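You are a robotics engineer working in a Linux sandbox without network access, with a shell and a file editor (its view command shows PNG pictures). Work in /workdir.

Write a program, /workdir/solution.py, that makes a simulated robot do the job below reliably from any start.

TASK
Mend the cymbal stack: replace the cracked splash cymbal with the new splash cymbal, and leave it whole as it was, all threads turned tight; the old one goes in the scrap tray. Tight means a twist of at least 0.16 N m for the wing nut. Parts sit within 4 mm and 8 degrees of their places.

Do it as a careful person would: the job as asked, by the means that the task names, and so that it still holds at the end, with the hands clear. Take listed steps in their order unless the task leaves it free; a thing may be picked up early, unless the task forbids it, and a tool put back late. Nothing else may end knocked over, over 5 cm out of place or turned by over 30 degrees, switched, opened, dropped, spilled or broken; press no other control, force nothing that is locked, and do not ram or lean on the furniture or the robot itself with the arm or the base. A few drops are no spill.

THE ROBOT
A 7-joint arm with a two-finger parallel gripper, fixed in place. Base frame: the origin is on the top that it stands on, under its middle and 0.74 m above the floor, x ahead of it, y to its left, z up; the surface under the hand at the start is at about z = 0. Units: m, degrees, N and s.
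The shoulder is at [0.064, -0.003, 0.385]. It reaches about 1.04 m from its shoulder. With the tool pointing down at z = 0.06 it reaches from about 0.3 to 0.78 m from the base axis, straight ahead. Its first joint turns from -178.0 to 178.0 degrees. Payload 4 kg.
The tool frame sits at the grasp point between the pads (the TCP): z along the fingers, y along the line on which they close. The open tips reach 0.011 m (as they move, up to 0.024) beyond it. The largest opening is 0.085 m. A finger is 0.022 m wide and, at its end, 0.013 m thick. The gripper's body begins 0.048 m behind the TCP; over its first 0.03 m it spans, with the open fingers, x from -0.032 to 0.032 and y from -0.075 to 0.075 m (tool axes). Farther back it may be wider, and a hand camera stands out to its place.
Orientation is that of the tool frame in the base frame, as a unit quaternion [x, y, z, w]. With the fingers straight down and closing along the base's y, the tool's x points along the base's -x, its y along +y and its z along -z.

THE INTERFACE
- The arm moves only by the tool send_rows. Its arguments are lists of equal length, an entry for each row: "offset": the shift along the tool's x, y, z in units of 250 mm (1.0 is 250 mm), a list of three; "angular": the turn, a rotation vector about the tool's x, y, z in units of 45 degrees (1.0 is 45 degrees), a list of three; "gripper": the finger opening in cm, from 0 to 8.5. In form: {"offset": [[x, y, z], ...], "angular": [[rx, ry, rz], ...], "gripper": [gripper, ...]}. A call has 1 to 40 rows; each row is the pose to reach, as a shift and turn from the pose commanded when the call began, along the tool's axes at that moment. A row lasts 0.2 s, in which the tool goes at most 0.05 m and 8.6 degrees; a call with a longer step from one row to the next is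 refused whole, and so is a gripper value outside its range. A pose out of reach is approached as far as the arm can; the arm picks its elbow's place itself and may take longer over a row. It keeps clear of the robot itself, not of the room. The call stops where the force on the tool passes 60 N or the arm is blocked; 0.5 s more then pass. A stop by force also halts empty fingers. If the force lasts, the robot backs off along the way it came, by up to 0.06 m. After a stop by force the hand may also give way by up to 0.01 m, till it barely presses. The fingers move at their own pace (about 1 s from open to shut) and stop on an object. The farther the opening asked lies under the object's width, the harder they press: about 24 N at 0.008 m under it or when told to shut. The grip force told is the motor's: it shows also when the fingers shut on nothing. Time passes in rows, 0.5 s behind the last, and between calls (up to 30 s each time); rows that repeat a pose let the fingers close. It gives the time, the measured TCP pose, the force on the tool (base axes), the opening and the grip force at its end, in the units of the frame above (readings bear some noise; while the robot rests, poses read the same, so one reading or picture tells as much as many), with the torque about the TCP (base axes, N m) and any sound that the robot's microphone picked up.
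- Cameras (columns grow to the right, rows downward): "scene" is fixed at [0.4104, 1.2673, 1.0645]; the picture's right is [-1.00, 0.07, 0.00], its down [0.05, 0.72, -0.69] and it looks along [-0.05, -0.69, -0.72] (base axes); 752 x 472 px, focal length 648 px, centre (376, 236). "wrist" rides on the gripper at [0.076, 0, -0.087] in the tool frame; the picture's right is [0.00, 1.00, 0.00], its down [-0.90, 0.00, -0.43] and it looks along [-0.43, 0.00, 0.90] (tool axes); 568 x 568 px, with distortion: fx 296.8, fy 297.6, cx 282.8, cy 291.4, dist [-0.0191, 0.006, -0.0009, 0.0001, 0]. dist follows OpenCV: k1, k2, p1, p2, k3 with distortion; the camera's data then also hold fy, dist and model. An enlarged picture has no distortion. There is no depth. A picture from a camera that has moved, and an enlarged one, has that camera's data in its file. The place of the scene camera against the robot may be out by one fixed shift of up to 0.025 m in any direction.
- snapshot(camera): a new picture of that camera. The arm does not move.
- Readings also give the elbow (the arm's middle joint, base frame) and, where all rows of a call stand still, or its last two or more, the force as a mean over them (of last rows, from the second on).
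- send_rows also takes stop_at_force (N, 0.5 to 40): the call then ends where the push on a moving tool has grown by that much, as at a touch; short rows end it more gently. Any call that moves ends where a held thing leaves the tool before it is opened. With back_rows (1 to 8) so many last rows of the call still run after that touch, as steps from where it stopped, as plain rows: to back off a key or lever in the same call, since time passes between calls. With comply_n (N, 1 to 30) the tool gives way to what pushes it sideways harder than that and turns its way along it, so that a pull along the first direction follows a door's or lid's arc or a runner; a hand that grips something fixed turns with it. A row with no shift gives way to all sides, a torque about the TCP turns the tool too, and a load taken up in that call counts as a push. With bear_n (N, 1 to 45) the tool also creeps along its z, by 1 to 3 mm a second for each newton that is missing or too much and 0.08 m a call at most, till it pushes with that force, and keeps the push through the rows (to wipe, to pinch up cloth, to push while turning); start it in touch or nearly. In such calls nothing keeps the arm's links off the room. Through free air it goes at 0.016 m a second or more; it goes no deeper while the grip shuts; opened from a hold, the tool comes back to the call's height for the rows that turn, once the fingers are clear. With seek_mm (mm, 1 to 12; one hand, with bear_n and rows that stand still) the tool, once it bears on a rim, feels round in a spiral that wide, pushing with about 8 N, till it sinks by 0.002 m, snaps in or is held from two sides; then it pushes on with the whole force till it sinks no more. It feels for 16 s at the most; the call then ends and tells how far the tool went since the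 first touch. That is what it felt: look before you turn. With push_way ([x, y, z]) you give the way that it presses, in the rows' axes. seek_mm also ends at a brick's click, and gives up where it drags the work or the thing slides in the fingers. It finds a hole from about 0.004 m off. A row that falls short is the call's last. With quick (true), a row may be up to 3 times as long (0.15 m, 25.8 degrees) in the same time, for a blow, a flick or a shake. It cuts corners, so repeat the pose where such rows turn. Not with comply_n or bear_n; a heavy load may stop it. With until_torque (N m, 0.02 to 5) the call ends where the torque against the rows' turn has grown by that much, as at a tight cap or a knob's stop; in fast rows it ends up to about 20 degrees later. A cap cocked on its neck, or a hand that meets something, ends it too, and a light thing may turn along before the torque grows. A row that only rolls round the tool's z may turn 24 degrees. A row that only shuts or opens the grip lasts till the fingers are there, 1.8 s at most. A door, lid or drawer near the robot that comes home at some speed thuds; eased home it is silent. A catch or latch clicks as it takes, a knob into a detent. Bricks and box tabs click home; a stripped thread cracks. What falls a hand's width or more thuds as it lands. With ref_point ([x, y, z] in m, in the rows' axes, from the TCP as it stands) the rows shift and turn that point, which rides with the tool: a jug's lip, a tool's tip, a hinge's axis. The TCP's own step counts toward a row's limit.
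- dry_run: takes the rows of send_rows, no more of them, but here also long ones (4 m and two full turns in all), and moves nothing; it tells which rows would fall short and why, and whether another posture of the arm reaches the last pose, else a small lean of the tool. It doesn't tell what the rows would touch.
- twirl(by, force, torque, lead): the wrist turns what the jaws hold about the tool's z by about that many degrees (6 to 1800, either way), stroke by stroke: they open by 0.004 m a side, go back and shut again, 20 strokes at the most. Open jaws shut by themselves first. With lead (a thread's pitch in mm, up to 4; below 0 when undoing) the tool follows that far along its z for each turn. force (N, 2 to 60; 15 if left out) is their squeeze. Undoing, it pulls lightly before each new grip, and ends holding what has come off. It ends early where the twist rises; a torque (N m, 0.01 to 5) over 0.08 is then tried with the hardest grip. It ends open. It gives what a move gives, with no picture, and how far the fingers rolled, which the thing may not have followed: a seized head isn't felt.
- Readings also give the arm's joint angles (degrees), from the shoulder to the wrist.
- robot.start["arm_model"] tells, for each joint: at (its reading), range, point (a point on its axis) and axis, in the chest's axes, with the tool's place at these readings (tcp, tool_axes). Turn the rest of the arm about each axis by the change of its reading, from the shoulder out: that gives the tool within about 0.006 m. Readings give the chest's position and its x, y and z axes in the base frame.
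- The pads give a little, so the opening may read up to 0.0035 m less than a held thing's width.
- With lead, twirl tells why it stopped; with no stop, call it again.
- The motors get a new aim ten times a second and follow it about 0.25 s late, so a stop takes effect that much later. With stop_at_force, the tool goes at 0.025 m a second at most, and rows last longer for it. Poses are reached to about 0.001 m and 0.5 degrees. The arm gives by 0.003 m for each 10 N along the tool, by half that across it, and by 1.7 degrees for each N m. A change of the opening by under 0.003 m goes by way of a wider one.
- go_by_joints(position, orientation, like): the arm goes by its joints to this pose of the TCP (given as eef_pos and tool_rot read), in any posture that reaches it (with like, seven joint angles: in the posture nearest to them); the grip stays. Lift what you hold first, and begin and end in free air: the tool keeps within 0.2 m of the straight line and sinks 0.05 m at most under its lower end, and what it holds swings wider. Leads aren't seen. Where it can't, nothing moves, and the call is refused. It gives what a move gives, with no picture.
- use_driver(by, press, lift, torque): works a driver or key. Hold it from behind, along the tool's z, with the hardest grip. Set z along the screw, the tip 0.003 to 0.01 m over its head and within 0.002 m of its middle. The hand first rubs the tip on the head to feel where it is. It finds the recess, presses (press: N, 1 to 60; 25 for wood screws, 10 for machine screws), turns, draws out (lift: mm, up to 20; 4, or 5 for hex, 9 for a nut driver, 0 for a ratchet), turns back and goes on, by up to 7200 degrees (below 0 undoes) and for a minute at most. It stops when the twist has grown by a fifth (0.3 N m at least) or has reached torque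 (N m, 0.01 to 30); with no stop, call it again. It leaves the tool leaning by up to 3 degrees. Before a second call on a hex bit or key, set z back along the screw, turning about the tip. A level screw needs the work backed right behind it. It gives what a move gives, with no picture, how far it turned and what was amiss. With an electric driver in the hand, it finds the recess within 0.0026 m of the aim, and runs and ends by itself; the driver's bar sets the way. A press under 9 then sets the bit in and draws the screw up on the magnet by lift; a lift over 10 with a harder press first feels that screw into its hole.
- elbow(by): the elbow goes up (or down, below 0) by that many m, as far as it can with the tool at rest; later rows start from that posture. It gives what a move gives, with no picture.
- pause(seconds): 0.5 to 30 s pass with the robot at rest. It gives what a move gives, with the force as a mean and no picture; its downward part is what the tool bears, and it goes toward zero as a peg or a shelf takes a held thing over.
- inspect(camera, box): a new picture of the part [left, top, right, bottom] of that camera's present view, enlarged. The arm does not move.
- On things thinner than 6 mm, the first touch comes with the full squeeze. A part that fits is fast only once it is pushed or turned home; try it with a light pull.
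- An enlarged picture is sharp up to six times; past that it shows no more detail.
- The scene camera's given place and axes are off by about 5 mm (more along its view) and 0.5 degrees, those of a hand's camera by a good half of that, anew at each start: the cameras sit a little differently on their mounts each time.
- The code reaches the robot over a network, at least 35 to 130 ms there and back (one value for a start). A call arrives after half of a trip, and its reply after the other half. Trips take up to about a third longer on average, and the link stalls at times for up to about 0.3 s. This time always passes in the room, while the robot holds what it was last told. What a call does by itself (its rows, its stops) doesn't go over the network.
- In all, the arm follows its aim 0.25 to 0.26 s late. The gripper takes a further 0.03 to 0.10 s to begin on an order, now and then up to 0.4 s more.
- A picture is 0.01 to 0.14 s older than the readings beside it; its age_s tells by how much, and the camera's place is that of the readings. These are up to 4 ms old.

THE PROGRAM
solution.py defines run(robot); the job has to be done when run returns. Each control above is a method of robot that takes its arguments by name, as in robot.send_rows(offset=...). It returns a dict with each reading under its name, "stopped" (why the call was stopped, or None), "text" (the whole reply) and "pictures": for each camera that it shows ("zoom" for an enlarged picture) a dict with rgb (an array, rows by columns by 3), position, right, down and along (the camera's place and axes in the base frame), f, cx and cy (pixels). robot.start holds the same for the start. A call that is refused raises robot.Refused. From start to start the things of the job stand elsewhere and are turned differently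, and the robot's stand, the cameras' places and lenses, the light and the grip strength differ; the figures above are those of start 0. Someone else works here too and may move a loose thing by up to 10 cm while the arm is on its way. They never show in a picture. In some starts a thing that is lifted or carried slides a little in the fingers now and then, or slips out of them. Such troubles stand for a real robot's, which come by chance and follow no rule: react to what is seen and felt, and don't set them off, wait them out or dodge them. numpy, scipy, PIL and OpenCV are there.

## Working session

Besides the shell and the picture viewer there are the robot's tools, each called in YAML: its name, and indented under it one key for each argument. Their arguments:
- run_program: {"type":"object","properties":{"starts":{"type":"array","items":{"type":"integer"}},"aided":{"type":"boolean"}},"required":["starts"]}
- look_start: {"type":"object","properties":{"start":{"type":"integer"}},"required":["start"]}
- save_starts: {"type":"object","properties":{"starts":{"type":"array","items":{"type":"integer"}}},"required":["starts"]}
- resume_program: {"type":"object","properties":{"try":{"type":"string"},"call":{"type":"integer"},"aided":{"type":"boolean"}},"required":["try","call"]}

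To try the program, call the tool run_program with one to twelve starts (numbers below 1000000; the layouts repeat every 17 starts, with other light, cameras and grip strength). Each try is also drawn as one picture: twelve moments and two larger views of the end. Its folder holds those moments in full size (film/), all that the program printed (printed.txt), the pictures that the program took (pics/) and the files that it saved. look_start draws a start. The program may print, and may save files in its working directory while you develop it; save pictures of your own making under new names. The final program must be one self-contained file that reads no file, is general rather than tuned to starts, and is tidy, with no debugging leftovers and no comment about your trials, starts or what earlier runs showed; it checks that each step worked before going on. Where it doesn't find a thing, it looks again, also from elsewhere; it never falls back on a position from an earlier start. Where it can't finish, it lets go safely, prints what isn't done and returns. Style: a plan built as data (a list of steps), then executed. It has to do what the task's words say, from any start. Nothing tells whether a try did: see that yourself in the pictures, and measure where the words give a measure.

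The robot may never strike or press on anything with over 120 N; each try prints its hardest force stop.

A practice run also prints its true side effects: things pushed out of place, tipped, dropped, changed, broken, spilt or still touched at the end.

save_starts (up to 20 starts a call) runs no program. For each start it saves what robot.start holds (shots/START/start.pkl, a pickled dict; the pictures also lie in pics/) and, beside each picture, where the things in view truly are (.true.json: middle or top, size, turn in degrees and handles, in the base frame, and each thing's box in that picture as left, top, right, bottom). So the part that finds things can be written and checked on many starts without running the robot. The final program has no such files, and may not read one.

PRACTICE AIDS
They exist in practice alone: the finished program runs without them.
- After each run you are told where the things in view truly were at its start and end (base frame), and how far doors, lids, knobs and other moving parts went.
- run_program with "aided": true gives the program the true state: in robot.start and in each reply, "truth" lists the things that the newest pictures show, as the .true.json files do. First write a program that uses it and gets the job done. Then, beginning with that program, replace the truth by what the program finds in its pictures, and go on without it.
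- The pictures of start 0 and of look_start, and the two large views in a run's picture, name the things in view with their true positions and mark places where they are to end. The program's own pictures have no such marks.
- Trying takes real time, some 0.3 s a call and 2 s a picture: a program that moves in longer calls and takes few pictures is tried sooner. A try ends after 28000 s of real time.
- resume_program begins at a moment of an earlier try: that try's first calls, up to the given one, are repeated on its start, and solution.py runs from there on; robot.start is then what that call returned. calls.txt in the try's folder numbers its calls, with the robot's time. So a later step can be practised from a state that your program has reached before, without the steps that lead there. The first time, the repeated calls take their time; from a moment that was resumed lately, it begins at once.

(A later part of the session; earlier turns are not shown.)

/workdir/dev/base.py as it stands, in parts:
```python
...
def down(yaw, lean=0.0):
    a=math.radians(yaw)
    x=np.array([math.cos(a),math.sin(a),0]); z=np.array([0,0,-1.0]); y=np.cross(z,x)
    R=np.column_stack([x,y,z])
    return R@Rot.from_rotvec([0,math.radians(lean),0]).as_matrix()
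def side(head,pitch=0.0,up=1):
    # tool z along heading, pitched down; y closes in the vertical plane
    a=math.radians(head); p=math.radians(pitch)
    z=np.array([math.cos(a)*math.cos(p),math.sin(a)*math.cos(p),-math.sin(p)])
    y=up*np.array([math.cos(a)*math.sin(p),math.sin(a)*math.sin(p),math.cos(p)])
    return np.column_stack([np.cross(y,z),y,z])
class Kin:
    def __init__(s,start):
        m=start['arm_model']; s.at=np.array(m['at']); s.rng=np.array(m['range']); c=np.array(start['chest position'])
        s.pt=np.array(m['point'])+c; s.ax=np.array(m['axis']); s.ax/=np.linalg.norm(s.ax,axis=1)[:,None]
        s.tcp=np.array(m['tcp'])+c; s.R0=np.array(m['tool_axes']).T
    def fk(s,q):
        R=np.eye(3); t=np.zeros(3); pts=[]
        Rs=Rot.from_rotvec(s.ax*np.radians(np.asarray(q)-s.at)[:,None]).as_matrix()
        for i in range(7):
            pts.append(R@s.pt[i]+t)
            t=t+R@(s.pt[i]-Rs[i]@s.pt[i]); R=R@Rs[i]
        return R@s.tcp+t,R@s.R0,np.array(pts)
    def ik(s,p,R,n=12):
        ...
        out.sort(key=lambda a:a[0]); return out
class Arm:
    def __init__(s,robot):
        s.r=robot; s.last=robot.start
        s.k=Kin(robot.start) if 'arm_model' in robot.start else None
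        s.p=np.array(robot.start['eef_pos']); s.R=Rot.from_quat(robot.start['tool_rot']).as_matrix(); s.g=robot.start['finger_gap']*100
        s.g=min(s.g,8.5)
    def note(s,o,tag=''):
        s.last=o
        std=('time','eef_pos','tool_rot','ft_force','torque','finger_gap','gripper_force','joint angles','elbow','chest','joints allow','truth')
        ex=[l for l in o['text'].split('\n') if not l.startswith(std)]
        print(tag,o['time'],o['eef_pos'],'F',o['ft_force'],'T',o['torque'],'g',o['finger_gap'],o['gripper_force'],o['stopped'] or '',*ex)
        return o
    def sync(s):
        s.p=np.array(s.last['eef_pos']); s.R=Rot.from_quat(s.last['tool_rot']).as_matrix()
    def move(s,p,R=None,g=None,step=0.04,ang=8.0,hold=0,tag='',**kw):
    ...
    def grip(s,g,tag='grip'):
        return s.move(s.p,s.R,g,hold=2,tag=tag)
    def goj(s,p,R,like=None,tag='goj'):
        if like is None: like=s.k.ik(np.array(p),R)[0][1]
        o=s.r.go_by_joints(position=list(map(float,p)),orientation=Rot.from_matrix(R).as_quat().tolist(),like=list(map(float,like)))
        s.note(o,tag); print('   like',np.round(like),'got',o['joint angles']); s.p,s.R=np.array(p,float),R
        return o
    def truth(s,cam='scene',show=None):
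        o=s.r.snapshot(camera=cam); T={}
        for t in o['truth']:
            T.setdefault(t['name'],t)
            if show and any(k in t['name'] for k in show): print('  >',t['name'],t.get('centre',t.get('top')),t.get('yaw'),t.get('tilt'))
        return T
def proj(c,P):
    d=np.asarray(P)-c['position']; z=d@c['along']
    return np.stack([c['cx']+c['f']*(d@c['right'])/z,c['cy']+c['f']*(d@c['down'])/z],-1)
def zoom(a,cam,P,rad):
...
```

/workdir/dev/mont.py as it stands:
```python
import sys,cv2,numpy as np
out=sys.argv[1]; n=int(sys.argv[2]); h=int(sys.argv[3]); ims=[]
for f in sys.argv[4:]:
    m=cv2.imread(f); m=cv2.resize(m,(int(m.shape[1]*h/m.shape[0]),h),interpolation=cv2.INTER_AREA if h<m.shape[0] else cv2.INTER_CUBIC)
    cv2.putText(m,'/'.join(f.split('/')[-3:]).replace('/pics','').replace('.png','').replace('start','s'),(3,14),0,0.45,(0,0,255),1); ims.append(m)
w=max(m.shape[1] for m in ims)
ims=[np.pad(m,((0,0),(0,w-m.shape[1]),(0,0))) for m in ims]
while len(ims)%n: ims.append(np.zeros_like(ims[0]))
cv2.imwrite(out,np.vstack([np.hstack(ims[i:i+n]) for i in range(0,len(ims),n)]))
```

```bash
cd /workdir && python3 - <<'EOF'
import sys; sys.path.insert(0,'dev')
from base import *
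st=pickle.load(open('shots/8/start.pkl','rb')); k=Kin(st)
print(k.fk(np.zeros(7)))
for up in (1,-1):
  for c,q in k.ik(np.array([0.5,0.22,0.22]),side(-90,0,up),10): print(up,round(c,3),np.round(q),k.fk(q)[2][3])
for s in range(17):
    k=Kin(pickle.load(open(f'shots/{s}/start.pkl','rb'))); p,R,pts=k.fk(np.zeros(7)); print(s,p,pts[1],pts[3],pts[5])
EOF
```

```text
(array([0.0599, 0.0014, 1.4295]), array([[-1.    ,  0.0002, -0.    ],
       [-0.0002, -1.    , -0.0001],
       [-0.    , -0.0001,  1.    ]]), array([[ 0.06  ,  0.    ,  0.2565],
       [ 0.06  , -0.0054,  0.3848],
       [ 0.06  , -0.0117,  0.5952],
       [ 0.06  , -0.0053,  0.8056],
       [ 0.0599,  0.001 ,  1.0141],
       [ 0.06  ,  0.0012,  1.12  ],
       [ 0.06  ,  0.0014,  1.2874]]))
1 38.453 [-116.  -97. -112.   36.    4.  116.  -21.] [0.2323 0.38   0.3279]
1 39.925 [ 67.  97.  70.  39.   2. 116. -20.] [0.2316 0.38   0.3267]
1 39.925 [ 67.  97.  70.  39.   2. 116. -20.] [0.2316 0.38   0.3268]
1 41.86 [  66.   96.   64.   39. -174. -116.  157.] [0.2364 0.3793 0.3374]
1 6682.38 [-116.  -98. -102.   36. -174. -116. -174.] [0.2275 0.3805 0.3176]
1 6960.236 [  68.   98.   78.   39. -174. -116. -174.] [0.2277 0.3803 0.3178]
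1 6960.236 [  68.   98.   78.   39. -174. -116. -174.] [0.2277 0.3803 0.3178]
1 6960.236 [  68.   98.   78.   39. -174. -116. -174.] [0.2277 0.3803 0.3178]
1 6960.236 [  68.   98.   78.   39. -174. -116. -174.] [0.2277 0.3803 0.3178]
1 79785.496 [ 34.  91. -68. 127.  42. 116. 174.] [0.4126 0.2301 0.3841]
-1 38.948 [-116.  -97. -112.   36.    4.  116.  159.] [0.2324 0.38   0.328 ]
-1 40.426 [ 67.  97.  70.  39.   2. 116. 160.] [0.2317 0.38   0.3268]
-1 41.814 [  66.   96.   64.   39. -174. -116.  -23.] [0.2365 0.3793 0.3374]
-1 41.814 [  66.   96.   64.   39. -174. -116.  -23.] [0.2365 0.3793 0.3374]
-1 41.814 [  66.   96.   64.   39. -174. -116.  -23.] [0.2365 0.3793 0.3374]
-1 41.814 [  66.   96.   64.   39. -174. -116.  -23.] [0.2365 0.3793 0.3374]
-1 41.814 [  66.   96.   64.   39. -174. -116.  -23.] [0.2365 0.3793 0.3374]
-1 439.506 [  71.  113.  119.   49.  -35.  116. -174.] [0.1986 0.3592 0.2142]
-1 446.464 [-112. -113.  -58.   46.  -37.  116. -174.] [0.1984 0.3591 0.2143]
-1 446.464 [-112. -113.  -58.   46.  -37.  116. -174.] [0.1984 0.3591 0.2143]
0 [0.0599 0.0015 1.4294] [ 0.06   -0.0053  0.3848] [ 0.06   -0.0052  0.8056] [0.06   0.0013 1.1199]
1 [0.0599 0.0014 1.4295] [ 0.0599 -0.0054  0.3848] [ 0.0599 -0.0054  0.8055] [0.0599 0.0012 1.12  ]
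2 [0.0599 0.0014 1.4293] [ 0.0601 -0.0054  0.3847] [ 0.0601 -0.0053  0.8055] [0.06   0.0011 1.1198]
3 [0.06   0.0013 1.4294] [ 0.06   -0.0054  0.3846] [ 0.06   -0.0055  0.8054] [0.06   0.001  1.1199]
4 [0.06   0.0014 1.4293] [ 0.0601 -0.0053  0.3846] [ 0.06   -0.0054  0.8054] [0.06   0.0011 1.1198]
5 [0.0598 0.0014 1.4295] [ 0.0598 -0.0054  0.3849] [ 0.0598 -0.0053  0.8057] [0.0598 0.0012 1.12  ]
6 [0.0598 0.0015 1.4295] [ 0.0599 -0.0053  0.3847] [ 0.0598 -0.0053  0.8055] [0.0598 0.0012 1.12  ]
7 [0.0599 0.0012 1.4294] [ 0.06   -0.0054  0.3847] [ 0.06   -0.0055  0.8055] [0.06   0.001  1.1199]
8 [0.0599 0.0014 1.4295] [ 0.06   -0.0054  0.3848] [ 0.06   -0.0053  0.8056] [0.06   0.0012 1.12  ]
9 [0.0602 0.0013 1.4295] [ 0.0601 -0.0055  0.3849] [ 0.0601 -0.0055  0.8057] [0.0601 0.0011 1.12  ]
10 [0.0601 0.0014 1.4294] [ 0.0601 -0.0054  0.3848] [ 0.0601 -0.0054  0.8056] [0.0601 0.0012 1.1199]
11 [0.0599 0.0013 1.4294] [ 0.06   -0.0055  0.3848] [ 0.06   -0.0055  0.8056] [0.0599 0.0011 1.1199]
12 [0.0602 0.0014 1.4295] [ 0.0601 -0.0055  0.3848] [ 0.0601 -0.0055  0.8057] [0.0602 0.0011 1.12  ]
13 [0.0602 0.0016 1.4293] [ 0.0601 -0.0053  0.3846] [ 0.0602 -0.0052  0.8054] [0.0602 0.0013 1.1198]
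14 [0.0602 0.0014 1.4294] [ 0.0601 -0.0053  0.3848] [ 0.0602 -0.0053  0.8056] [0.0602 0.0013 1.1199]
15 [0.0601 0.0015 1.4294] [ 0.06   -0.0054  0.3847] [ 0.06   -0.0054  0.8055] [0.06   0.0012 1.1199]
16 [0.06   0.0011 1.4293] [ 0.0599 -0.0055  0.3846] [ 0.0599 -0.0055  0.8054] [0.0599 0.001  1.1198]
```

```bash
cd /workdir && python3 - <<'EOF'
import re
s=open('dev/base.py').read()
s=s.replace("like=s.k.ik(np.array(p),R)[0][1]","like=s.k.near(np.array(p),R,np.array(s.last['joint angles']))")
s=s.replace("class Arm:","""    def near(s,p,R,q0):
        L=s.ik(p,R,14); L=[a for a in L if a[0]<L[0][0]+3]
        return min(L,key=lambda a:np.abs(a[1]-q0).sum())[1]
class Arm:""")
open('dev/base.py','w').write(s)
EOF
cat dev/base.py > solution.py; cat >> solution.py <<'EOF'

def run(robot):
    a=Arm(robot)
    a.grip(3)
    C=np.array([0.53,0.02,0]); d=np.array([math.cos(math.radians(-55)),math.sin(math.radians(-55)),0]); Z=np.array([0,0,1.])
    a.move(C-0.15*d+0.3*Z,side(-55,90,1))
    a.move(C-0.15*d+0.25*Z,side(-55,0,1)); print(a.last['joint angles'])
    for z in (0.098,0.118,0.138):
        a.move(C-0.13*d+z*Z)
        zoom(a,'wrist',[0.53,0.02,0.11],0.085)
    robot.snapshot(camera='scene')
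    a.move(C-0.10*d+0.125*Z); print(a.last['joint angles'])
    zoom(a,'wrist',[0.53,0.02,0.13],0.04)
    a.move(C-0.15*d+0.125*Z)
    a.move([0.30,0.2,0.12],side(-85,0,1))
    a.move([0.30,0.17,0.085]); print(a.last['joint angles'])
    zoom(a,'wrist',[0.309,0.043,0.06],0.085)
    robot.snapshot(camera='wrist')
    robot.snapshot(camera='scene')
EOF
```

```text
(no output)
```

run_program:
  starts: [8]

```text
start 8: the program ran to its end; ended at 18 s after 18 calls; force stops 0; side effects: none; picture: runs/004_start8/film.png
truly, at the start (base frame, m): cymbal stand middle [0.53, 0.02, 0.075], turned 180.0 degrees; new splash cymbal middle [0.309, 0.043, 0.074], turned -178.0 degrees; cup chime middle [0.53, 0.02, 0.131], turned -180.0 degrees; cymbal felt middle [0.53, 0.02, 0.129], turned 180.0 degrees; wing nut middle [0.53, 0.02, 0.147], turned 180.0 degrees; cracked splash cymbal middle [0.53, 0.02, 0.101], turned -180.0 degrees; scrap tray top [0.785, -0.118, 0.004], turned -176.0 degrees; cymbal holder middle [0.309, 0.043, 0.046], turned -178.0 degrees; cymbal leaflet middle [0.298, -0.225, 0.133], turned 180.0 degrees
truly, at the end (base frame, m): cymbal stand middle [0.53, 0.02, 0.075], turned 180.0 degrees; new splash cymbal middle [0.309, 0.043, 0.074], turned -178.0 degrees; cup chime middle [0.53, 0.02, 0.131], turned -180.0 degrees; cymbal felt middle [0.53, 0.02, 0.129], turned 180.0 degrees; wing nut middle [0.53, 0.02, 0.147], turned 180.0 degrees; cracked splash cymbal middle [0.53, 0.02, 0.101], turned -180.0 degrees; scrap tray top [0.785, -0.118, 0.004], turned -176.0 degrees; cymbal holder middle [0.309, 0.043, 0.046], turned -178.0 degrees; cymbal leaflet middle [0.298, -0.225, 0.133], turned 180.0 degrees
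grip 2.0 [0.4866, 0.0704, 0.313] F [0.3, 0.1, -0.2] T [-0.02, 0.0, -0.02] g 0.0305 0.1  mean force: [0.0, -0.28, -0.02]
 6.5 [0.4433, 0.1431, 0.3001] F [-1.4, -0.4, 0.0] T [0.0, 0.0, 0.03] g 0.0305 0.0 
 9.7 [0.4437, 0.144, 0.2503] F [0.1, -0.3, -0.9] T [-0.02, 0.0, 0.02] g 0.0305 0.1 
[62.8, 65.6, 0.5, 102.6, 62.9, 95.0, -79.4]
 11.1 [0.4561, 0.1263, 0.0988] F [0.0, -0.3, 0.8] T [-0.02, 0.0, -0.01] g 0.0305 0.0 
 11.9 [0.4562, 0.1261, 0.1186] F [-0.3, -0.7, -0.3] T [0.01, -0.01, -0.02] g 0.0305 0.0 
 12.9 [0.4556, 0.1253, 0.1395] F [-0.4, -0.5, -0.1] T [0.02, 0.0, 0.0] g 0.0305 0.0 
 14.0 [0.472, 0.1006, 0.1246] F [-0.2, 0.3, -0.9] T [0.01, 0.02, 0.02] g 0.0305 0.1 
[58.6, 82.6, 3.1, 96.1, 66.7, 87.7, -87.6]
 15.1 [0.443, 0.1429, 0.1256] F [-0.8, 0.4, -1.3] T [0.0, 0.02, -0.03] g 0.0305 0.0 
 16.5 [0.2995, 0.2028, 0.1227] F [-0.1, 0.0, -0.1] T [-0.02, -0.02, 0.03] g 0.0305 0.3 
 17.5 [0.2994, 0.1709, 0.0861] F [-0.1, -0.5, 0.4] T [-0.01, 0.0, -0.02] g 0.0305 0.1 
[64.6, 90.5, -2.4, 70.2, 32.1, 107.9, -81.9]
```

```bash
cd /workdir && P=runs/004_start8/pics; ls $P | grep png | tr '\n' ' '; python3 dev/mont.py v/m.png 3 568 $(ls $P/*zoom.png) $(ls $P/*scene.png | sed -n 2p)
```

```text
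000_scene.png 000_wrist.png 006_zoom.png 009_zoom.png 011_zoom.png 012_scene.png 014_zoom.png 018_zoom.png 019_wrist.png 020_scene.png 
```

View /workdir/v/m.png

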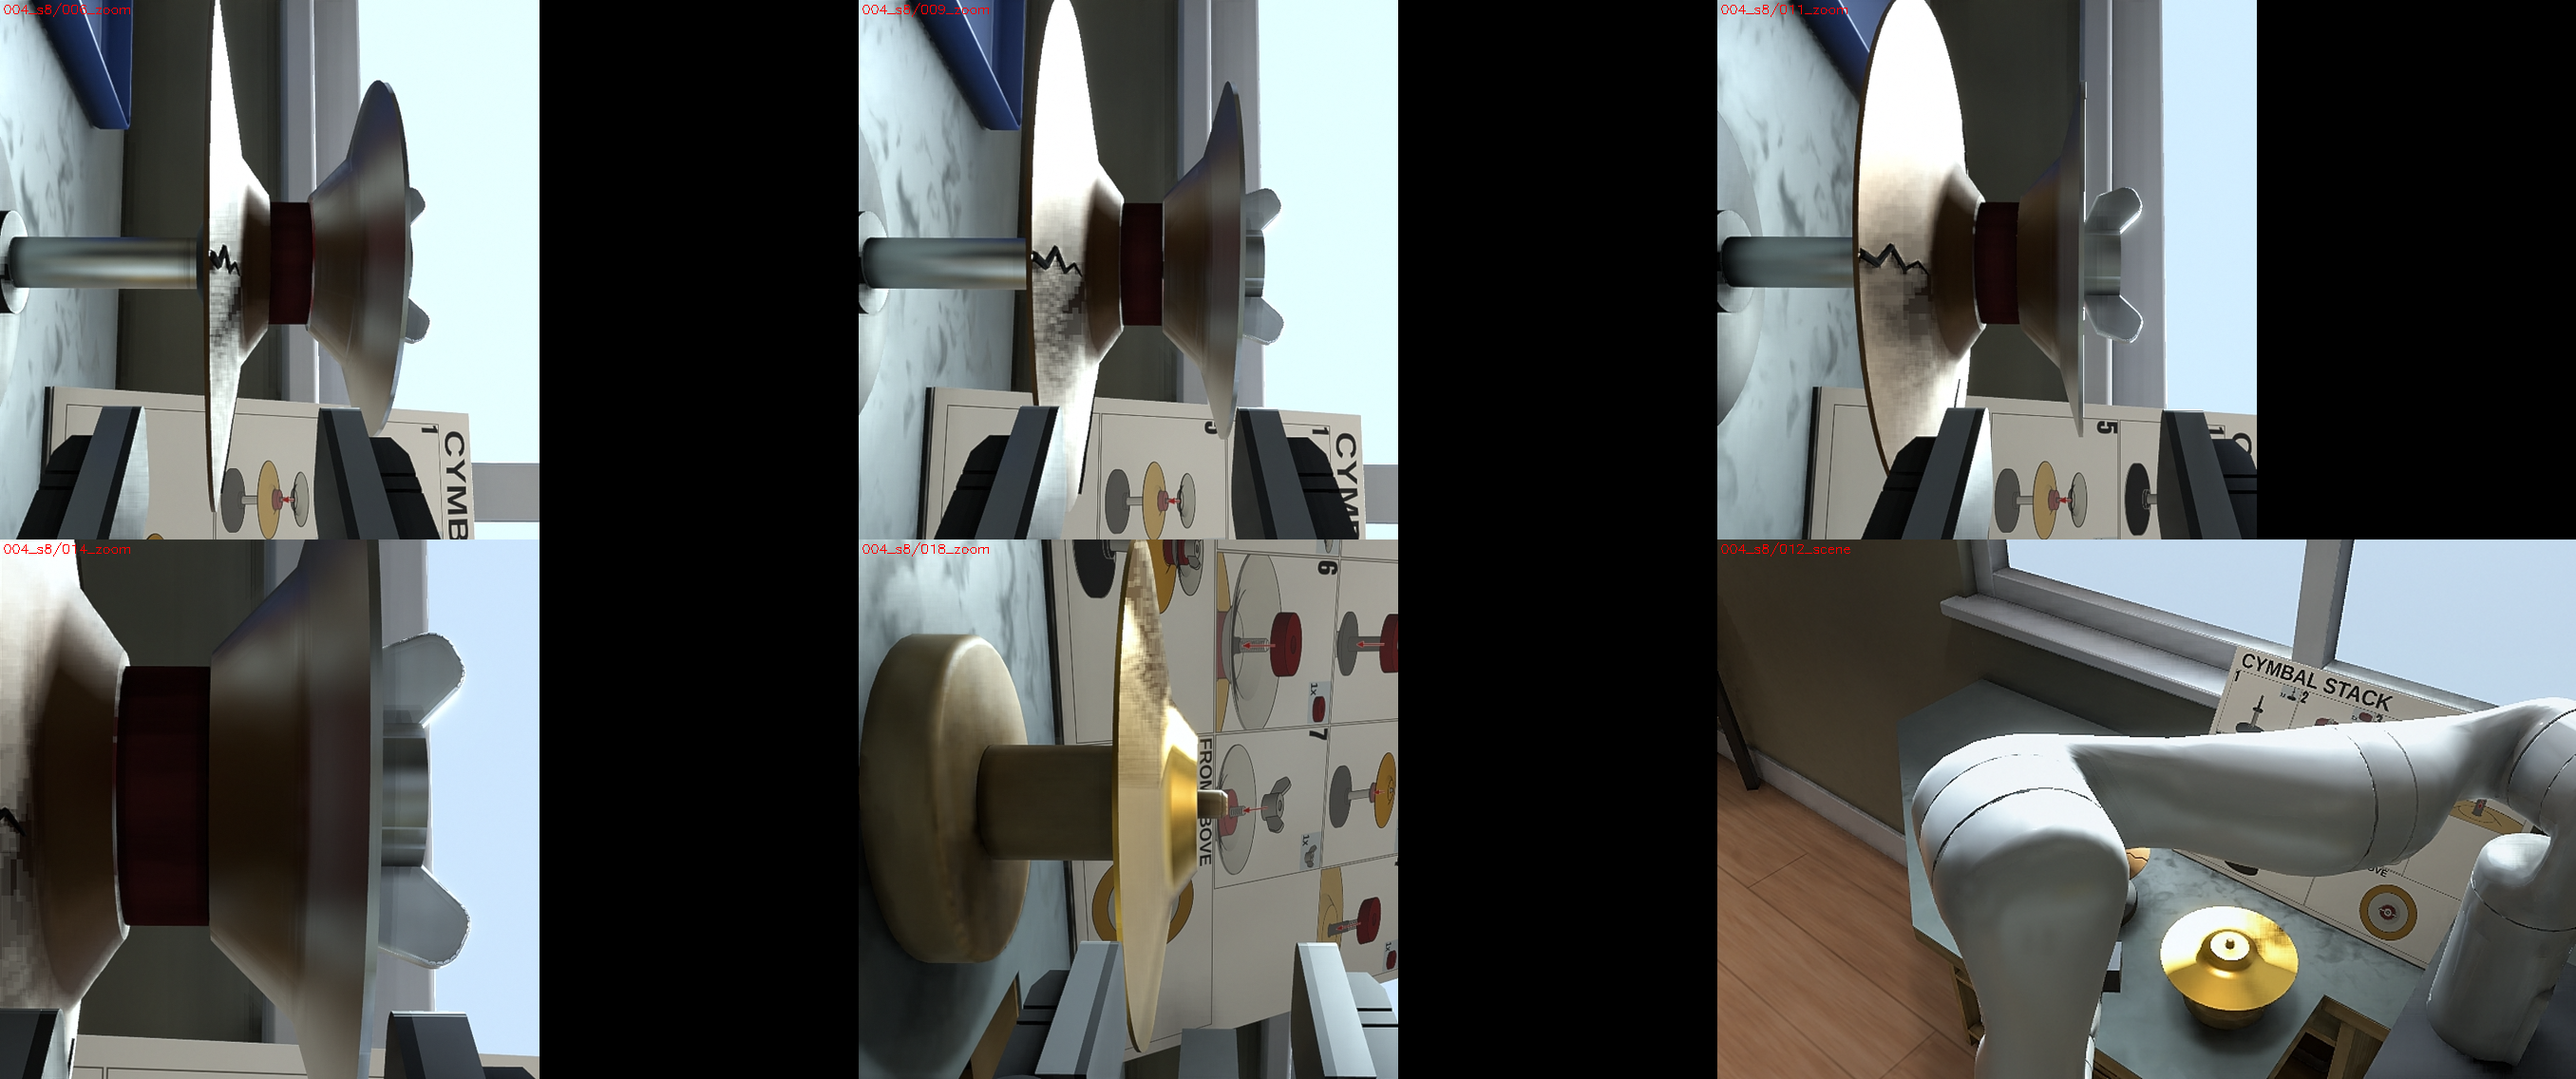

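```bash
cd /workdir && python3 - <<'EOF'
import sys,json; sys.path.insert(0,'dev')
from base import *
outs=[]
for n,C in (('009',[0.53,0.02]),('018',[0.309,0.043])):
    f=f'runs/004_start8/pics/{n}_zoom'; c={k:np.array(v) for k,v in json.load(open(f+'.json')).items()}; im=cv2.imread(f+'.png')
    C=np.array(C+[0]); d=C-c['position']; d[2]=0; d/=np.linalg.norm(d); t=np.array([d[1],-d[0],0])
    z0,z1=(0.165,0.08) if n=='009' else (0.10,0.05)
    S=10000
    u,z=np.meshgrid(np.arange(-0.08,0.08,1/S),np.arange(z0,z1,-1/S))
    P=C+u[...,None]*t+z[...,None]*np.array([0,0,1]); m=proj(c,P).astype(np.float32)
    o=cv2.remap(im,m[...,0],m[...,1],cv2.INTER_CUBIC)
    for k in range(-80,81,10): cv2.line(o,((k+80)*10,0),((k+80)*10,o.shape[0]),(0,255,0),1); cv2.putText(o,str(k),((k+80)*10+2,12),0,.45,(0,0,255))
    for k in range(0,170,10):
        y=int((z0*1000-k)*10); cv2.line(o,(0,y),(1600,y),(0,255,0),1); cv2.putText(o,str(k),(2,y-2),0,.45,(0,0,255))
    outs.append(o)
cv2.imwrite('v/m.png',np.vstack(outs))
EOF
cat dev/base.py > solution.py; cat >> solution.py <<'EOF'

def run(robot):
    a=Arm(robot)
    N=np.array([0.309,0.043,0]); C=np.array([0.53,0.02,0]); Z=np.array([0,0,1.])
    a.move(N+0.15*Z,down(180),g=6.8)
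    a.move(N+0.07*Z,stop_at_force=3,step=0.01,tag='touch')
    a.move(a.p+0.0005*Z)
    a.grip(0); zoom(a,'wrist',N+0.08*Z,0.08)
    a.move(a.p+0.004*Z,tag='lift'); a.truth(show=['new']); robot.pause(seconds=1)
    a.move(a.p+0.004*Z,tag='lift'); a.truth(show=['new'])
    a.move(a.p-0.008*Z); a.grip(7)
    a.move(N+0.22*Z)
    a.move(C+0.22*Z,down(180),g=3.5)
    a.move(C+0.163*Z,hold=1); zoom(a,'wrist',C+0.15*Z,0.05)
    a.grip(0);zoom(a,'wrist',C+0.15*Z,0.05)
    o=robot.twirl(by=-360,force=30,lead=-1.25); a.note(o,'tw'); print(o['joint angles']); a.truth(show=['wing'])
    o=robot.twirl(by=-1800,force=30,lead=-1.25); a.note(o,'tw'); print(o['joint angles']); a.truth(show=['wing'])
EOF
```

```text
(no output)
```

View /workdir/v/m.png

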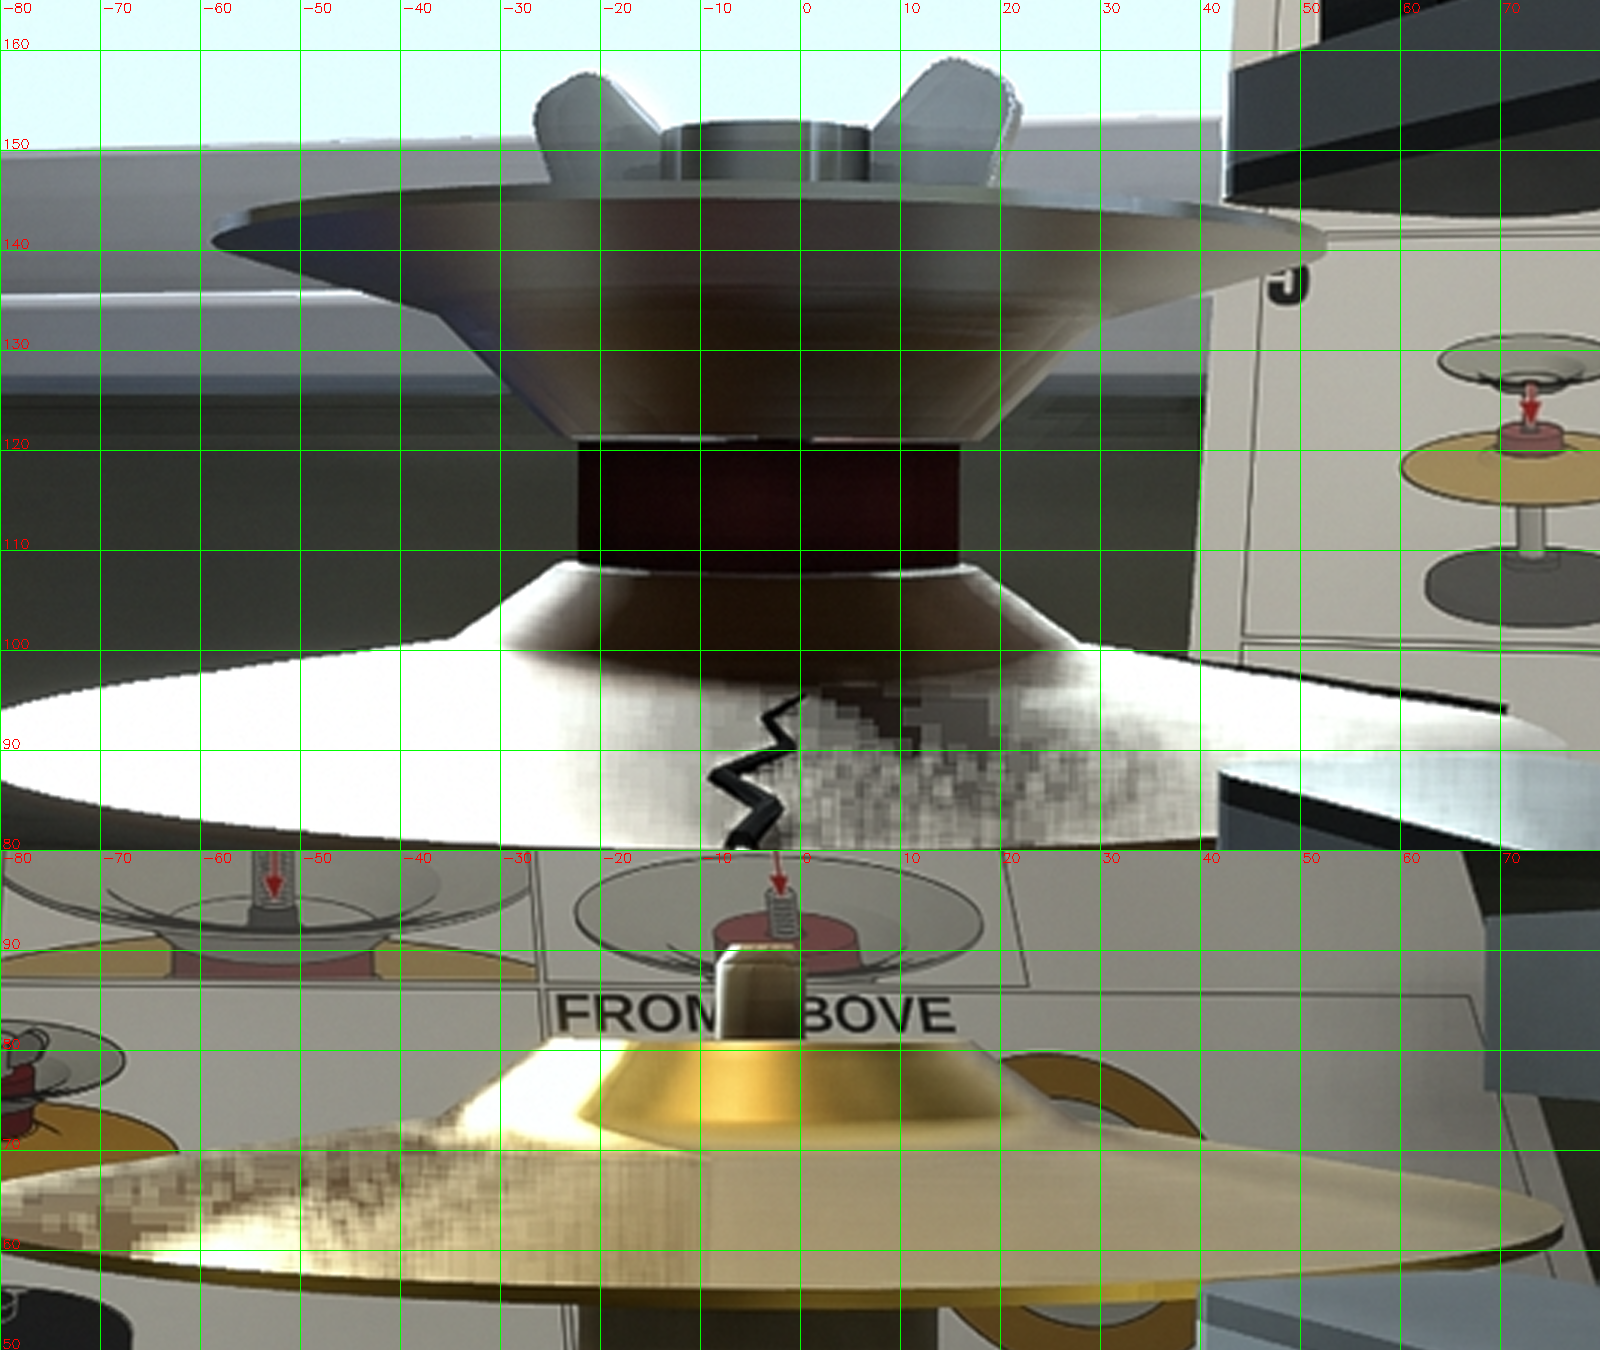

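run_program:
  starts: [8]
  aided: true

```text
start 8: the program ran to its end; ended at 147 s after 22 calls; force stops 0; side effects: none; picture: runs/005_start8/film.png
truly, at the start (base frame, m): cymbal stand middle [0.53, 0.02, 0.075], turned 180.0 degrees; new splash cymbal middle [0.309, 0.043, 0.074], turned -178.0 degrees; cup chime middle [0.53, 0.02, 0.131], turned -180.0 degrees; cymbal felt middle [0.53, 0.02, 0.129], turned 180.0 degrees; wing nut middle [0.53, 0.02, 0.147], turned 180.0 degrees; cracked splash cymbal middle [0.53, 0.02, 0.101], turned -180.0 degrees; scrap tray top [0.785, -0.118, 0.004], turned -176.0 degrees; cymbal holder middle [0.309, 0.043, 0.046], turned -178.0 degrees; cymbal leaflet middle [0.298, -0.225, 0.133], turned 180.0 degrees
truly, at the end (base frame, m): cymbal stand middle [0.53, 0.02, 0.075], turned 180.0 degrees; new splash cymbal middle [0.308, 0.044, 0.074], turned -178.0 degrees; cup chime middle [0.53, 0.02, 0.131], turned 180.0 degrees; cymbal felt middle [0.53, 0.02, 0.129], turned -180.0 degrees; wing nut middle [0.53, 0.02, 0.149], turned -127.0 degrees; cracked splash cymbal middle [0.53, 0.02, 0.101], turned 180.0 degrees; scrap tray top [0.785, -0.118, 0.004], turned -176.0 degrees; cymbal holder middle [0.308, 0.043, 0.046], turned -178.0 degrees; scrap tray middle [0.785, -0.118, 0.013], turned -176.0 degrees; cymbal leaflet middle [0.298, -0.225, 0.133], turned 180.0 degrees
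 2.2 [0.3081, 0.0424, 0.1518] F [0.0, -1.3, 0.0] T [-0.01, 0.0, -0.02] g 0.0685 0.1 
touch 5.5 [0.3085, 0.044, 0.0901] F [-1.8, 0.0, 2.3] T [-0.05, 0.0, 0.02] g 0.0685 0.5 stopped in row 7: the force on the tool changed by as much as was asked; the commanded pose now lies on the row's line, as far along as the tool got stopped in row 7: the force on the tool changed by as much as was asked; the commanded pose now lies on the row's line, as far along as the tool got
 6.5 [0.3086, 0.0436, 0.0902] F [0.5, 0.3, 0.3] T [-0.03, 0.0, -0.03] g 0.0685 0.3 
grip 7.9 [0.3087, 0.0434, 0.0971] F [-1.1, -0.6, 25.3] T [-0.1, -0.01, -0.01] g 0.0522 22.5  mean force: [-0.7, -0.81, 16.18]
lift 9.4 [0.3087, 0.0432, 0.1015] F [-0.8, -0.2, 23.5] T [-0.04, 0.0, -0.02] g 0.0442 23.0 
  > new splash cymbal [0.309, 0.043, 0.073] -177.0 0
lift 13.5 [0.3085, 0.0429, 0.1061] F [0.3, -1.7, 29.8] T [-0.04, 0.14, -0.05] g 0.0087 20.6 
  > new splash cymbal [0.309, 0.043, 0.073] -177.0 0
 14.4 [0.3085, 0.043, 0.106] F [0.3, -2.7, 57.3] T [-0.08, 0.16, -0.04] g 0.0087 20.0 
grip 17.7 [0.3077, 0.0428, 0.106] F [0.2, -0.5, -0.5] T [-0.03, 0.02, -0.01] g 0.0697 0.1  mean force: [-0.1, -0.22, 0.31]
 19.2 [0.309, 0.0433, 0.2208] F [-0.2, -0.6, 0.1] T [0.08, 0.01, 0.0] g 0.0697 0.1 
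 21.0 [0.5326, 0.0189, 0.2206] F [1.9, 0.6, -1.2] T [-0.01, 0.0, -0.02] g 0.0354 0.1 
 22.2 [0.5322, 0.0192, 0.1638] F [-0.3, 0.4, -0.6] T [0.01, -0.01, 0.0] g 0.0354 0.0 
grip 23.9 [0.5323, 0.02, 0.164] F [0.5, 2.7, -1.4] T [0.03, 0.03, 0.01] g 0.0222 27.2  mean force: [0.36, 1.67, -0.12]
tw 76.1 [0.5298, 0.0204, 0.1656] F [0.4, 0.4, 0.8] T [-0.03, 0.0, 0.0] g 0.0537 0.1  mean force: [0.12, -0.07, 0.05] fingers rolled: -360.0 strokes: 4
[-20.8, 45.3, -37.2, 99.2, 35.6, 47.9, 86.4]
  > wing nut [0.53, 0.02, 0.148] 97.0 0
tw 146.9 [0.5298, 0.02, 0.1683] F [-0.5, -0.8, -0.5] T [0.0, 0.0, 0.06] g 0.0315 0.0  mean force: [0.11, -0.06, 0.1] fingers rolled: -810.0 strokes: 6
[-29.9, 52.2, -54.7, 99.4, 51.0, 56.0, 164.7]
  > wing nut [0.53, 0.02, 0.149] -127.0 0
```

```bash
cd /workdir && tail -4 runs/005_start8/calls.txt; cat dev/base.py > solution.py; cat >> solution.py <<'EOF'

def run(robot):
    a=Arm(robot)
    for i in range(6):
        o=robot.twirl(by=-1800,force=30,lead=-1.25); a.note(o,'tw'); a.truth(show=['wing'])
        if o['gripper_force']>5: break
    a.sync(); a.g=0
    zoom(a,'wrist',[0.53,0.02,0.15],0.05)
    a.move(a.p+[0,0,0.03]); a.truth(show=['wing','felt'])
    zoom(a,'wrist',[0.53,0.02,0.16],0.05)
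EOF
```

```text
19 76.1 s twirl
20 76.2 s snapshot
21 146.9 s twirl
22 147.0 s snapshot
```

resume_program:
  try: "005_start8"
  call: 22
  aided: true

```text
start 8: the program ran to its end; ended at 266 s after 8 calls; force stops 0; side effects: none; picture: runs/006_start8/film.png
truly, at the start (base frame, m): cymbal stand middle [0.53, 0.02, 0.075], turned 180.0 degrees; new splash cymbal middle [0.309, 0.043, 0.074], turned -178.0 degrees; cup chime middle [0.53, 0.02, 0.131], turned -180.0 degrees; cymbal felt middle [0.53, 0.02, 0.129], turned 180.0 degrees; wing nut middle [0.53, 0.02, 0.147], turned 180.0 degrees; cracked splash cymbal middle [0.53, 0.02, 0.101], turned -180.0 degrees; scrap tray top [0.785, -0.118, 0.004], turned -176.0 degrees; cymbal holder middle [0.309, 0.043, 0.046], turned -178.0 degrees; cymbal leaflet middle [0.298, -0.225, 0.133], turned 180.0 degrees
truly, at the end (base frame, m): cymbal stand middle [0.53, 0.02, 0.075], turned 180.0 degrees; new splash cymbal middle [0.309, 0.044, 0.074], turned -177.0 degrees; cup chime middle [0.53, 0.019, 0.131], turned 180.0 degrees; cymbal felt middle [0.53, 0.02, 0.129], turned 178.0 degrees; wing nut middle [0.53, 0.02, 0.148], turned 29.0 degrees; cracked splash cymbal middle [0.53, 0.019, 0.101], turned -180.0 degrees; scrap tray top [0.785, -0.118, 0.004], turned -176.0 degrees; cymbal holder middle [0.309, 0.043, 0.046], turned -178.0 degrees; scrap tray middle [0.785, -0.118, 0.013], turned -176.0 degrees; cymbal leaflet middle [0.298, -0.225, 0.133], turned 180.0 degrees
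tw 214.7 [0.5295, 0.0197, 0.172] F [-0.1, -0.1, 0.7] T [-0.01, -0.01, 0.0] g 0.0315 0.1  mean force: [0.11, 0.15, 0.08] fingers rolled: -720.0 strokes: 5
  > wing nut [0.53, 0.02, 0.149] -127.0 0
tw 265.0 [0.531, 0.0204, 0.1766] F [0.9, -0.5, 0.3] T [-0.01, -0.03, -0.02] g 0.005 23.3 the grip shut on nothing mean force: [1.85, -0.27, 0.24] fingers rolled: -360.0 strokes: 3 stopped: the grip shut on nothing
  > wing nut [0.53, 0.02, 0.148] 29.0 0
 266.3 [0.5323, 0.0205, 0.21] F [-0.3, 0.0, 0.2] T [-0.01, -0.03, -0.02] g 0.0 21.6 stopped in row 1: the held thing left the tool; the commanded pose is now the measured one stopped in row 1: the held thing left the tool; the commanded pose is now the measured one
  > cymbal felt [0.53, 0.02, 0.129] 178.0 0
  > wing nut [0.53, 0.02, 0.148] 29.0 0
```

```bash
cd /workdir && cat dev/base.py > solution.py; cat >> solution.py <<'EOF'

def run(robot):
    a=Arm(robot)
    C=np.array([0.53,0.02,0]); Z=np.array([0,0,1.])
    a.move(C+0.22*Z,down(0),g=3.5); 
    a.move(C+0.163*Z,hold=1); print(a.last['joint angles'])
    e=C+0.163*Z-np.array(a.last['eef_pos']); a.move(a.p+e,hold=1)
    for i in range(8):
        a.grip(0)
        a.move(a.p+0.0003*Z,down(90),ang=15,tag='q')
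        a.move(a.p+0.0003*Z,down(180),ang=15,tag='turn'); a.truth(show=['wing'])
        p=a.p.copy()
        a.move(p+0.002*Z,hold=2,tag='pull'); T=a.truth(show=['wing'])
        if a.last['ft_force'][2]>-1.5 and i>1:
            zoom(a,'wrist',[0.53,0.02,0.15],0.04)
            a.move(p+0.03*Z,step=0.002,stop_at_force=6,tag='up'); T=a.truth(show=['wing'])
            if not a.last['stopped']: break
        a.move(p)
        a.grip(6.2)
        a.move(a.p,down(90),ang=22);a.move(a.p,down(0),ang=22)
    zoom(a,'wrist',[0.53,0.02,0.16],0.04)
EOF
```

```text
(no output)
```

run_program:
  starts: [8]
  aided: true

```text
start 8: the program ran to its end; ended at 116 s after 84 calls; force stops 0; side effects: none; picture: runs/007_start8/film.png
truly, at the start (base frame, m): cymbal stand middle [0.53, 0.02, 0.075], turned 180.0 degrees; new splash cymbal middle [0.309, 0.043, 0.074], turned -178.0 degrees; cup chime middle [0.53, 0.02, 0.131], turned -180.0 degrees; cymbal felt middle [0.53, 0.02, 0.129], turned 180.0 degrees; wing nut middle [0.53, 0.02, 0.147], turned 180.0 degrees; cracked splash cymbal middle [0.53, 0.02, 0.101], turned -180.0 degrees; scrap tray top [0.785, -0.118, 0.004], turned -176.0 degrees; cymbal holder middle [0.309, 0.043, 0.046], turned -178.0 degrees; cymbal leaflet middle [0.298, -0.225, 0.133], turned 180.0 degrees
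truly, at the end (base frame, m): cymbal stand middle [0.53, 0.02, 0.075], turned -180.0 degrees; new splash cymbal middle [0.309, 0.043, 0.074], turned -178.0 degrees; cup chime middle [0.53, 0.02, 0.131], turned -180.0 degrees; cymbal felt middle [0.53, 0.02, 0.129], turned -180.0 degrees; wing nut middle [0.53, 0.02, 0.152], turned 158.0 degrees; cracked splash cymbal middle [0.53, 0.02, 0.101], turned -180.0 degrees; scrap tray top [0.785, -0.118, 0.004], turned -176.0 degrees; cymbal holder middle [0.309, 0.043, 0.046], turned -178.0 degrees; scrap tray middle [0.785, -0.118, 0.013], turned -176.0 degrees; cymbal leaflet middle [0.298, -0.225, 0.133], turned 180.0 degrees
.5, 0.0, -0.2] T [-0.13, -0.08, 0.0] g 0.0206 27.1 
turn 81.6 [0.5307, 0.0199, 0.1653] F [3.3, 0.5, 0.0] T [-0.07, -0.19, 0.0] g 0.0206 26.4 
  > wing nut [0.53, 0.02, 0.151] 158.0 0
pull 82.9 [0.5307, 0.0199, 0.1653] F [5.1, 0.4, -4.3] T [-0.04, -0.12, 0.0] g 0.0206 26.6  mean force: [4.94, 0.84, -4.0]
  > wing nut [0.53, 0.02, 0.151] 158.0 0
 83.8 [0.5307, 0.02, 0.1653] F [3.8, 1.2, 0.1] T [0.03, -0.08, -0.04] g 0.0206 26.8 
grip 85.6 [0.5289, 0.0189, 0.1648] F [0.4, 0.3, 0.0] T [-0.01, 0.01, -0.01] g 0.0625 0.0  mean force: [0.31, 0.12, -0.36]
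 87.6 [0.529, 0.019, 0.1653] F [0.3, -0.3, 0.3] T [-0.02, -0.01, -0.01] g 0.0625 0.1 
 89.4 [0.5293, 0.0198, 0.1658] F [-0.3, 0.4, -0.3] T [0.01, 0.03, 0.01] g 0.0625 0.0 
grip 91.4 [0.529, 0.0198, 0.1653] F [0.4, 1.9, -0.2] T [0.05, 0.01, 0.02] g 0.0206 27.1  mean force: [0.02, 0.83, 0.18]
q 93.3 [0.5298, 0.0192, 0.1654] F [0.3, -0.6, 0.7] T [-0.03, -0.04, 0.05] g 0.0206 27.2 
turn 95.1 [0.5302, 0.0202, 0.166] F [2.4, -1.9, -0.6] T [0.0, -0.03, 0.0] g 0.0206 26.7 
  > wing nut [0.53, 0.02, 0.151] -22.0 0
pull 96.4 [0.5303, 0.0201, 0.166] F [4.8, -0.3, -4.9] T [-0.08, -0.22, 0.01] g 0.0206 27.0  mean force: [5.12, -0.5, -4.46]
  > wing nut [0.53, 0.02, 0.152] -22.0 0
 97.3 [0.5303, 0.0201, 0.166] F [3.6, -1.5, -0.5] T [-0.06, -0.09, 0.01] g 0.0206 26.9 
grip 99.1 [0.5283, 0.0205, 0.166] F [0.7, 0.6, 0.8] T [-0.01, 0.02, 0.0] g 0.0618 0.0  mean force: [0.3, -0.17, -0.07]
 100.9 [0.5295, 0.019, 0.1659] F [-0.3, 0.7, 0.1] T [0.01, 0.0, -0.01] g 0.0618 0.0 
 102.7 [0.5292, 0.0205, 0.1654] F [0.6, 0.4, 0.2] T [0.0, 0.03, -0.02] g 0.0618 0.0 
grip 104.5 [0.5292, 0.02, 0.1658] F [0.3, 0.7, 0.8] T [0.01, 0.0, 0.03] g 0.0206 26.7  mean force: [0.01, 0.08, 0.08]
q 106.3 [0.5297, 0.0193, 0.1662] F [3.4, -0.7, -0.2] T [-0.15, -0.03, -0.04] g 0.0206 26.6 
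turn 108.2 [0.5304, 0.0199, 0.1663] F [0.7, 0.5, 0.2] T [-0.14, -0.09, 0.05] g 0.0206 26.9 
  > wing nut [0.53, 0.02, 0.152] 158.0 0
pull 109.5 [0.5304, 0.0199, 0.1664] F [4.0, 1.3, -4.4] T [-0.14, -0.07, 0.04] g 0.0206 27.1  mean force: [4.68, 0.49, -4.8]
  > wing nut [0.53, 0.02, 0.152] 158.0 0
 110.4 [0.5304, 0.0199, 0.1664] F [4.2, 0.8, -0.6] T [-0.13, -0.01, -0.01] g 0.0206 27.0 
grip 112.6 [0.5302, 0.0198, 0.1663] F [0.1, 0.5, -0.2] T [0.01, 0.0, 0.01] g 0.0624 0.1  mean force: [0.02, 0.15, 0.04]
 114.4 [0.5294, 0.0198, 0.1665] F [-0.3, 0.4, -0.3] T [-0.03, -0.01, 0.0] g 0.0624 0.0 
 116.2 [0.5285, 0.0203, 0.1666] F [-0.8, -0.2, -0.9] T [0.0, 0.02, -0.08] g 0.0624 0.0
```

```bash
cd /workdir && grep -E "^(turn|pull|up|  >|q|\[)" runs/007_start8/printed.txt | cut -c1-150
```

```text
[-5.5, 40.0, -12.0, 99.5, 11.6, 41.7, -12.3]
q 11.1 [0.5299, 0.0194, 0.1625] F [-0.4, 0.6, 2.1] T [0.0, -0.02, -0.02] g 0.0204 26.9 
turn 13.0 [0.5302, 0.0199, 0.163] F [2.8, 1.1, 0.2] T [-0.02, -0.09, -0.04] g 0.0204 26.6 
  > wing nut [0.53, 0.02, 0.148] -24.0 0
pull 14.4 [0.5302, 0.0199, 0.163] F [3.8, 0.9, -1.5] T [-0.09, -0.13, -0.01] g 0.0204 26.7  mean force: [3.79, 0.97, -2.19]
  > wing nut [0.53, 0.02, 0.148] -23.0 0
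q 24.5 [0.53, 0.0191, 0.1626] F [1.8, 2.2, -0.1] T [-0.08, 0.03, -0.03] g 0.02 26.0 
turn 26.3 [0.5307, 0.02, 0.1629] F [1.4, 1.4, -0.8] T [-0.12, -0.08, 0.01] g 0.02 26.6 
  > wing nut [0.53, 0.02, 0.148] 157.0 0
pull 27.7 [0.5307, 0.0201, 0.1629] F [4.1, 1.4, -2.8] T [0.18, -0.02, 0.01] g 0.02 26.9  mean force: [3.43, 3.13, -2.4]
  > wing nut [0.53, 0.02, 0.148] 157.0 0
q 38.2 [0.53, 0.0189, 0.1633] F [1.4, -2.3, 0.2] T [-0.04, 0.0, -0.04] g 0.0207 26.9 
turn 40.3 [0.5308, 0.0199, 0.1634] F [1.6, 1.2, -0.2] T [0.0, 0.05, 0.03] g 0.0207 26.5 
  > wing nut [0.53, 0.02, 0.149] -23.0 0
pull 41.6 [0.5307, 0.0199, 0.1634] F [2.4, 1.4, -1.5] T [-0.05, -0.04, 0.05] g 0.0207 26.9  mean force: [3.24, 1.38, -2.38]
  > wing nut [0.53, 0.02, 0.149] -23.0 0
q 51.7 [0.5298, 0.0192, 0.1639] F [2.0, -0.8, 0.1] T [-0.02, 0.03, -0.02] g 0.0204 26.8 
turn 53.5 [0.5305, 0.02, 0.1641] F [5.1, 0.1, -0.4] T [0.04, -0.1, 0.04] g 0.0204 26.7 
  > wing nut [0.53, 0.02, 0.15] 157.0 0
pull 54.8 [0.5306, 0.02, 0.1641] F [4.8, 0.4, -4.3] T [-0.02, -0.25, -0.01] g 0.0204 26.4  mean force: [5.26, 0.06, -4.42]
  > wing nut [0.53, 0.02, 0.15] 157.0 0
q 65.7 [0.5299, 0.0202, 0.164] F [0.8, 4.3, -0.5] T [0.03, 0.03, -0.04] g 0.0205 26.7 
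turn 67.5 [0.5297, 0.0199, 0.1643] F [-1.2, 3.0, 0.1] T [0.03, 0.02, -0.03] g 0.0205 27.1 
  > wing nut [0.53, 0.02, 0.15] -23.0 0
pull 69.0 [0.5296, 0.0199, 0.1643] F [1.3, 2.8, -3.7] T [-0.01, 0.0, 0.01] g 0.0205 26.7  mean force: [1.95, 2.84, -3.79]
  > wing nut [0.53, 0.02, 0.15] -23.0 0
q 79.7 [0.5299, 0.019, 0.1652] F [3.5, 0.0, -0.2] T [-0.13, -0.08, 0.0] g 0.0206 27.1 
turn 81.6 [0.5307, 0.0199, 0.1653] F [3.3, 0.5, 0.0] T [-0.07, -0.19, 0.0] g 0.0206 26.4 
  > wing nut [0.53, 0.02, 0.151] 158.0 0
pull 82.9 [0.5307, 0.0199, 0.1653] F [5.1, 0.4, -4.3] T [-0.04, -0.12, 0.0] g 0.0206 26.6  mean force: [4.94, 0.84, -4.0]
  > wing nut [0.53, 0.02, 0.151] 158.0 0
q 93.3 [0.5298, 0.0192, 0.1654] F [0.3, -0.6, 0.7] T [-0.03, -0.04, 0.05] g 0.0206 27.2 
turn 95.1 [0.5302, 0.0202, 0.166] F [2.4, -1.9, -0.6] T [0.0, -0.03, 0.0] g 0.0206 26.7 
  > wing nut [0.53, 0.02, 0.151] -22.0 0
pull 96.4 [0.5303, 0.0201, 0.166] F [4.8, -0.3, -4.9] T [-0.08, -0.22, 0.01] g 0.0206 27.0  mean force: [5.12, -0.5, -4.46]
  > wing nut [0.53, 0.02, 0.152] -22.0 0
q 106.3 [0.5297, 0.0193, 0.1662] F [3.4, -0.7, -0.2] T [-0.15, -0.03, -0.04] g 0.0206 26.6 
turn 108.2 [0.5304, 0.0199, 0.1663] F [0.7, 0.5, 0.2] T [-0.14, -0.09, 0.05] g 0.0206 26.9 
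  > wing nut [0.53, 0.02, 0.152] 158.0 0
pull 109.5 [0.5304, 0.0199, 0.1664] F [4.0, 1.3, -4.4] T [-0.14, -0.07, 0.04] g 0.0206 27.1  mean force: [4.68, 0.49, -4.8]
  > wing nut [0.53, 0.02, 0.152] 158.0 0
```

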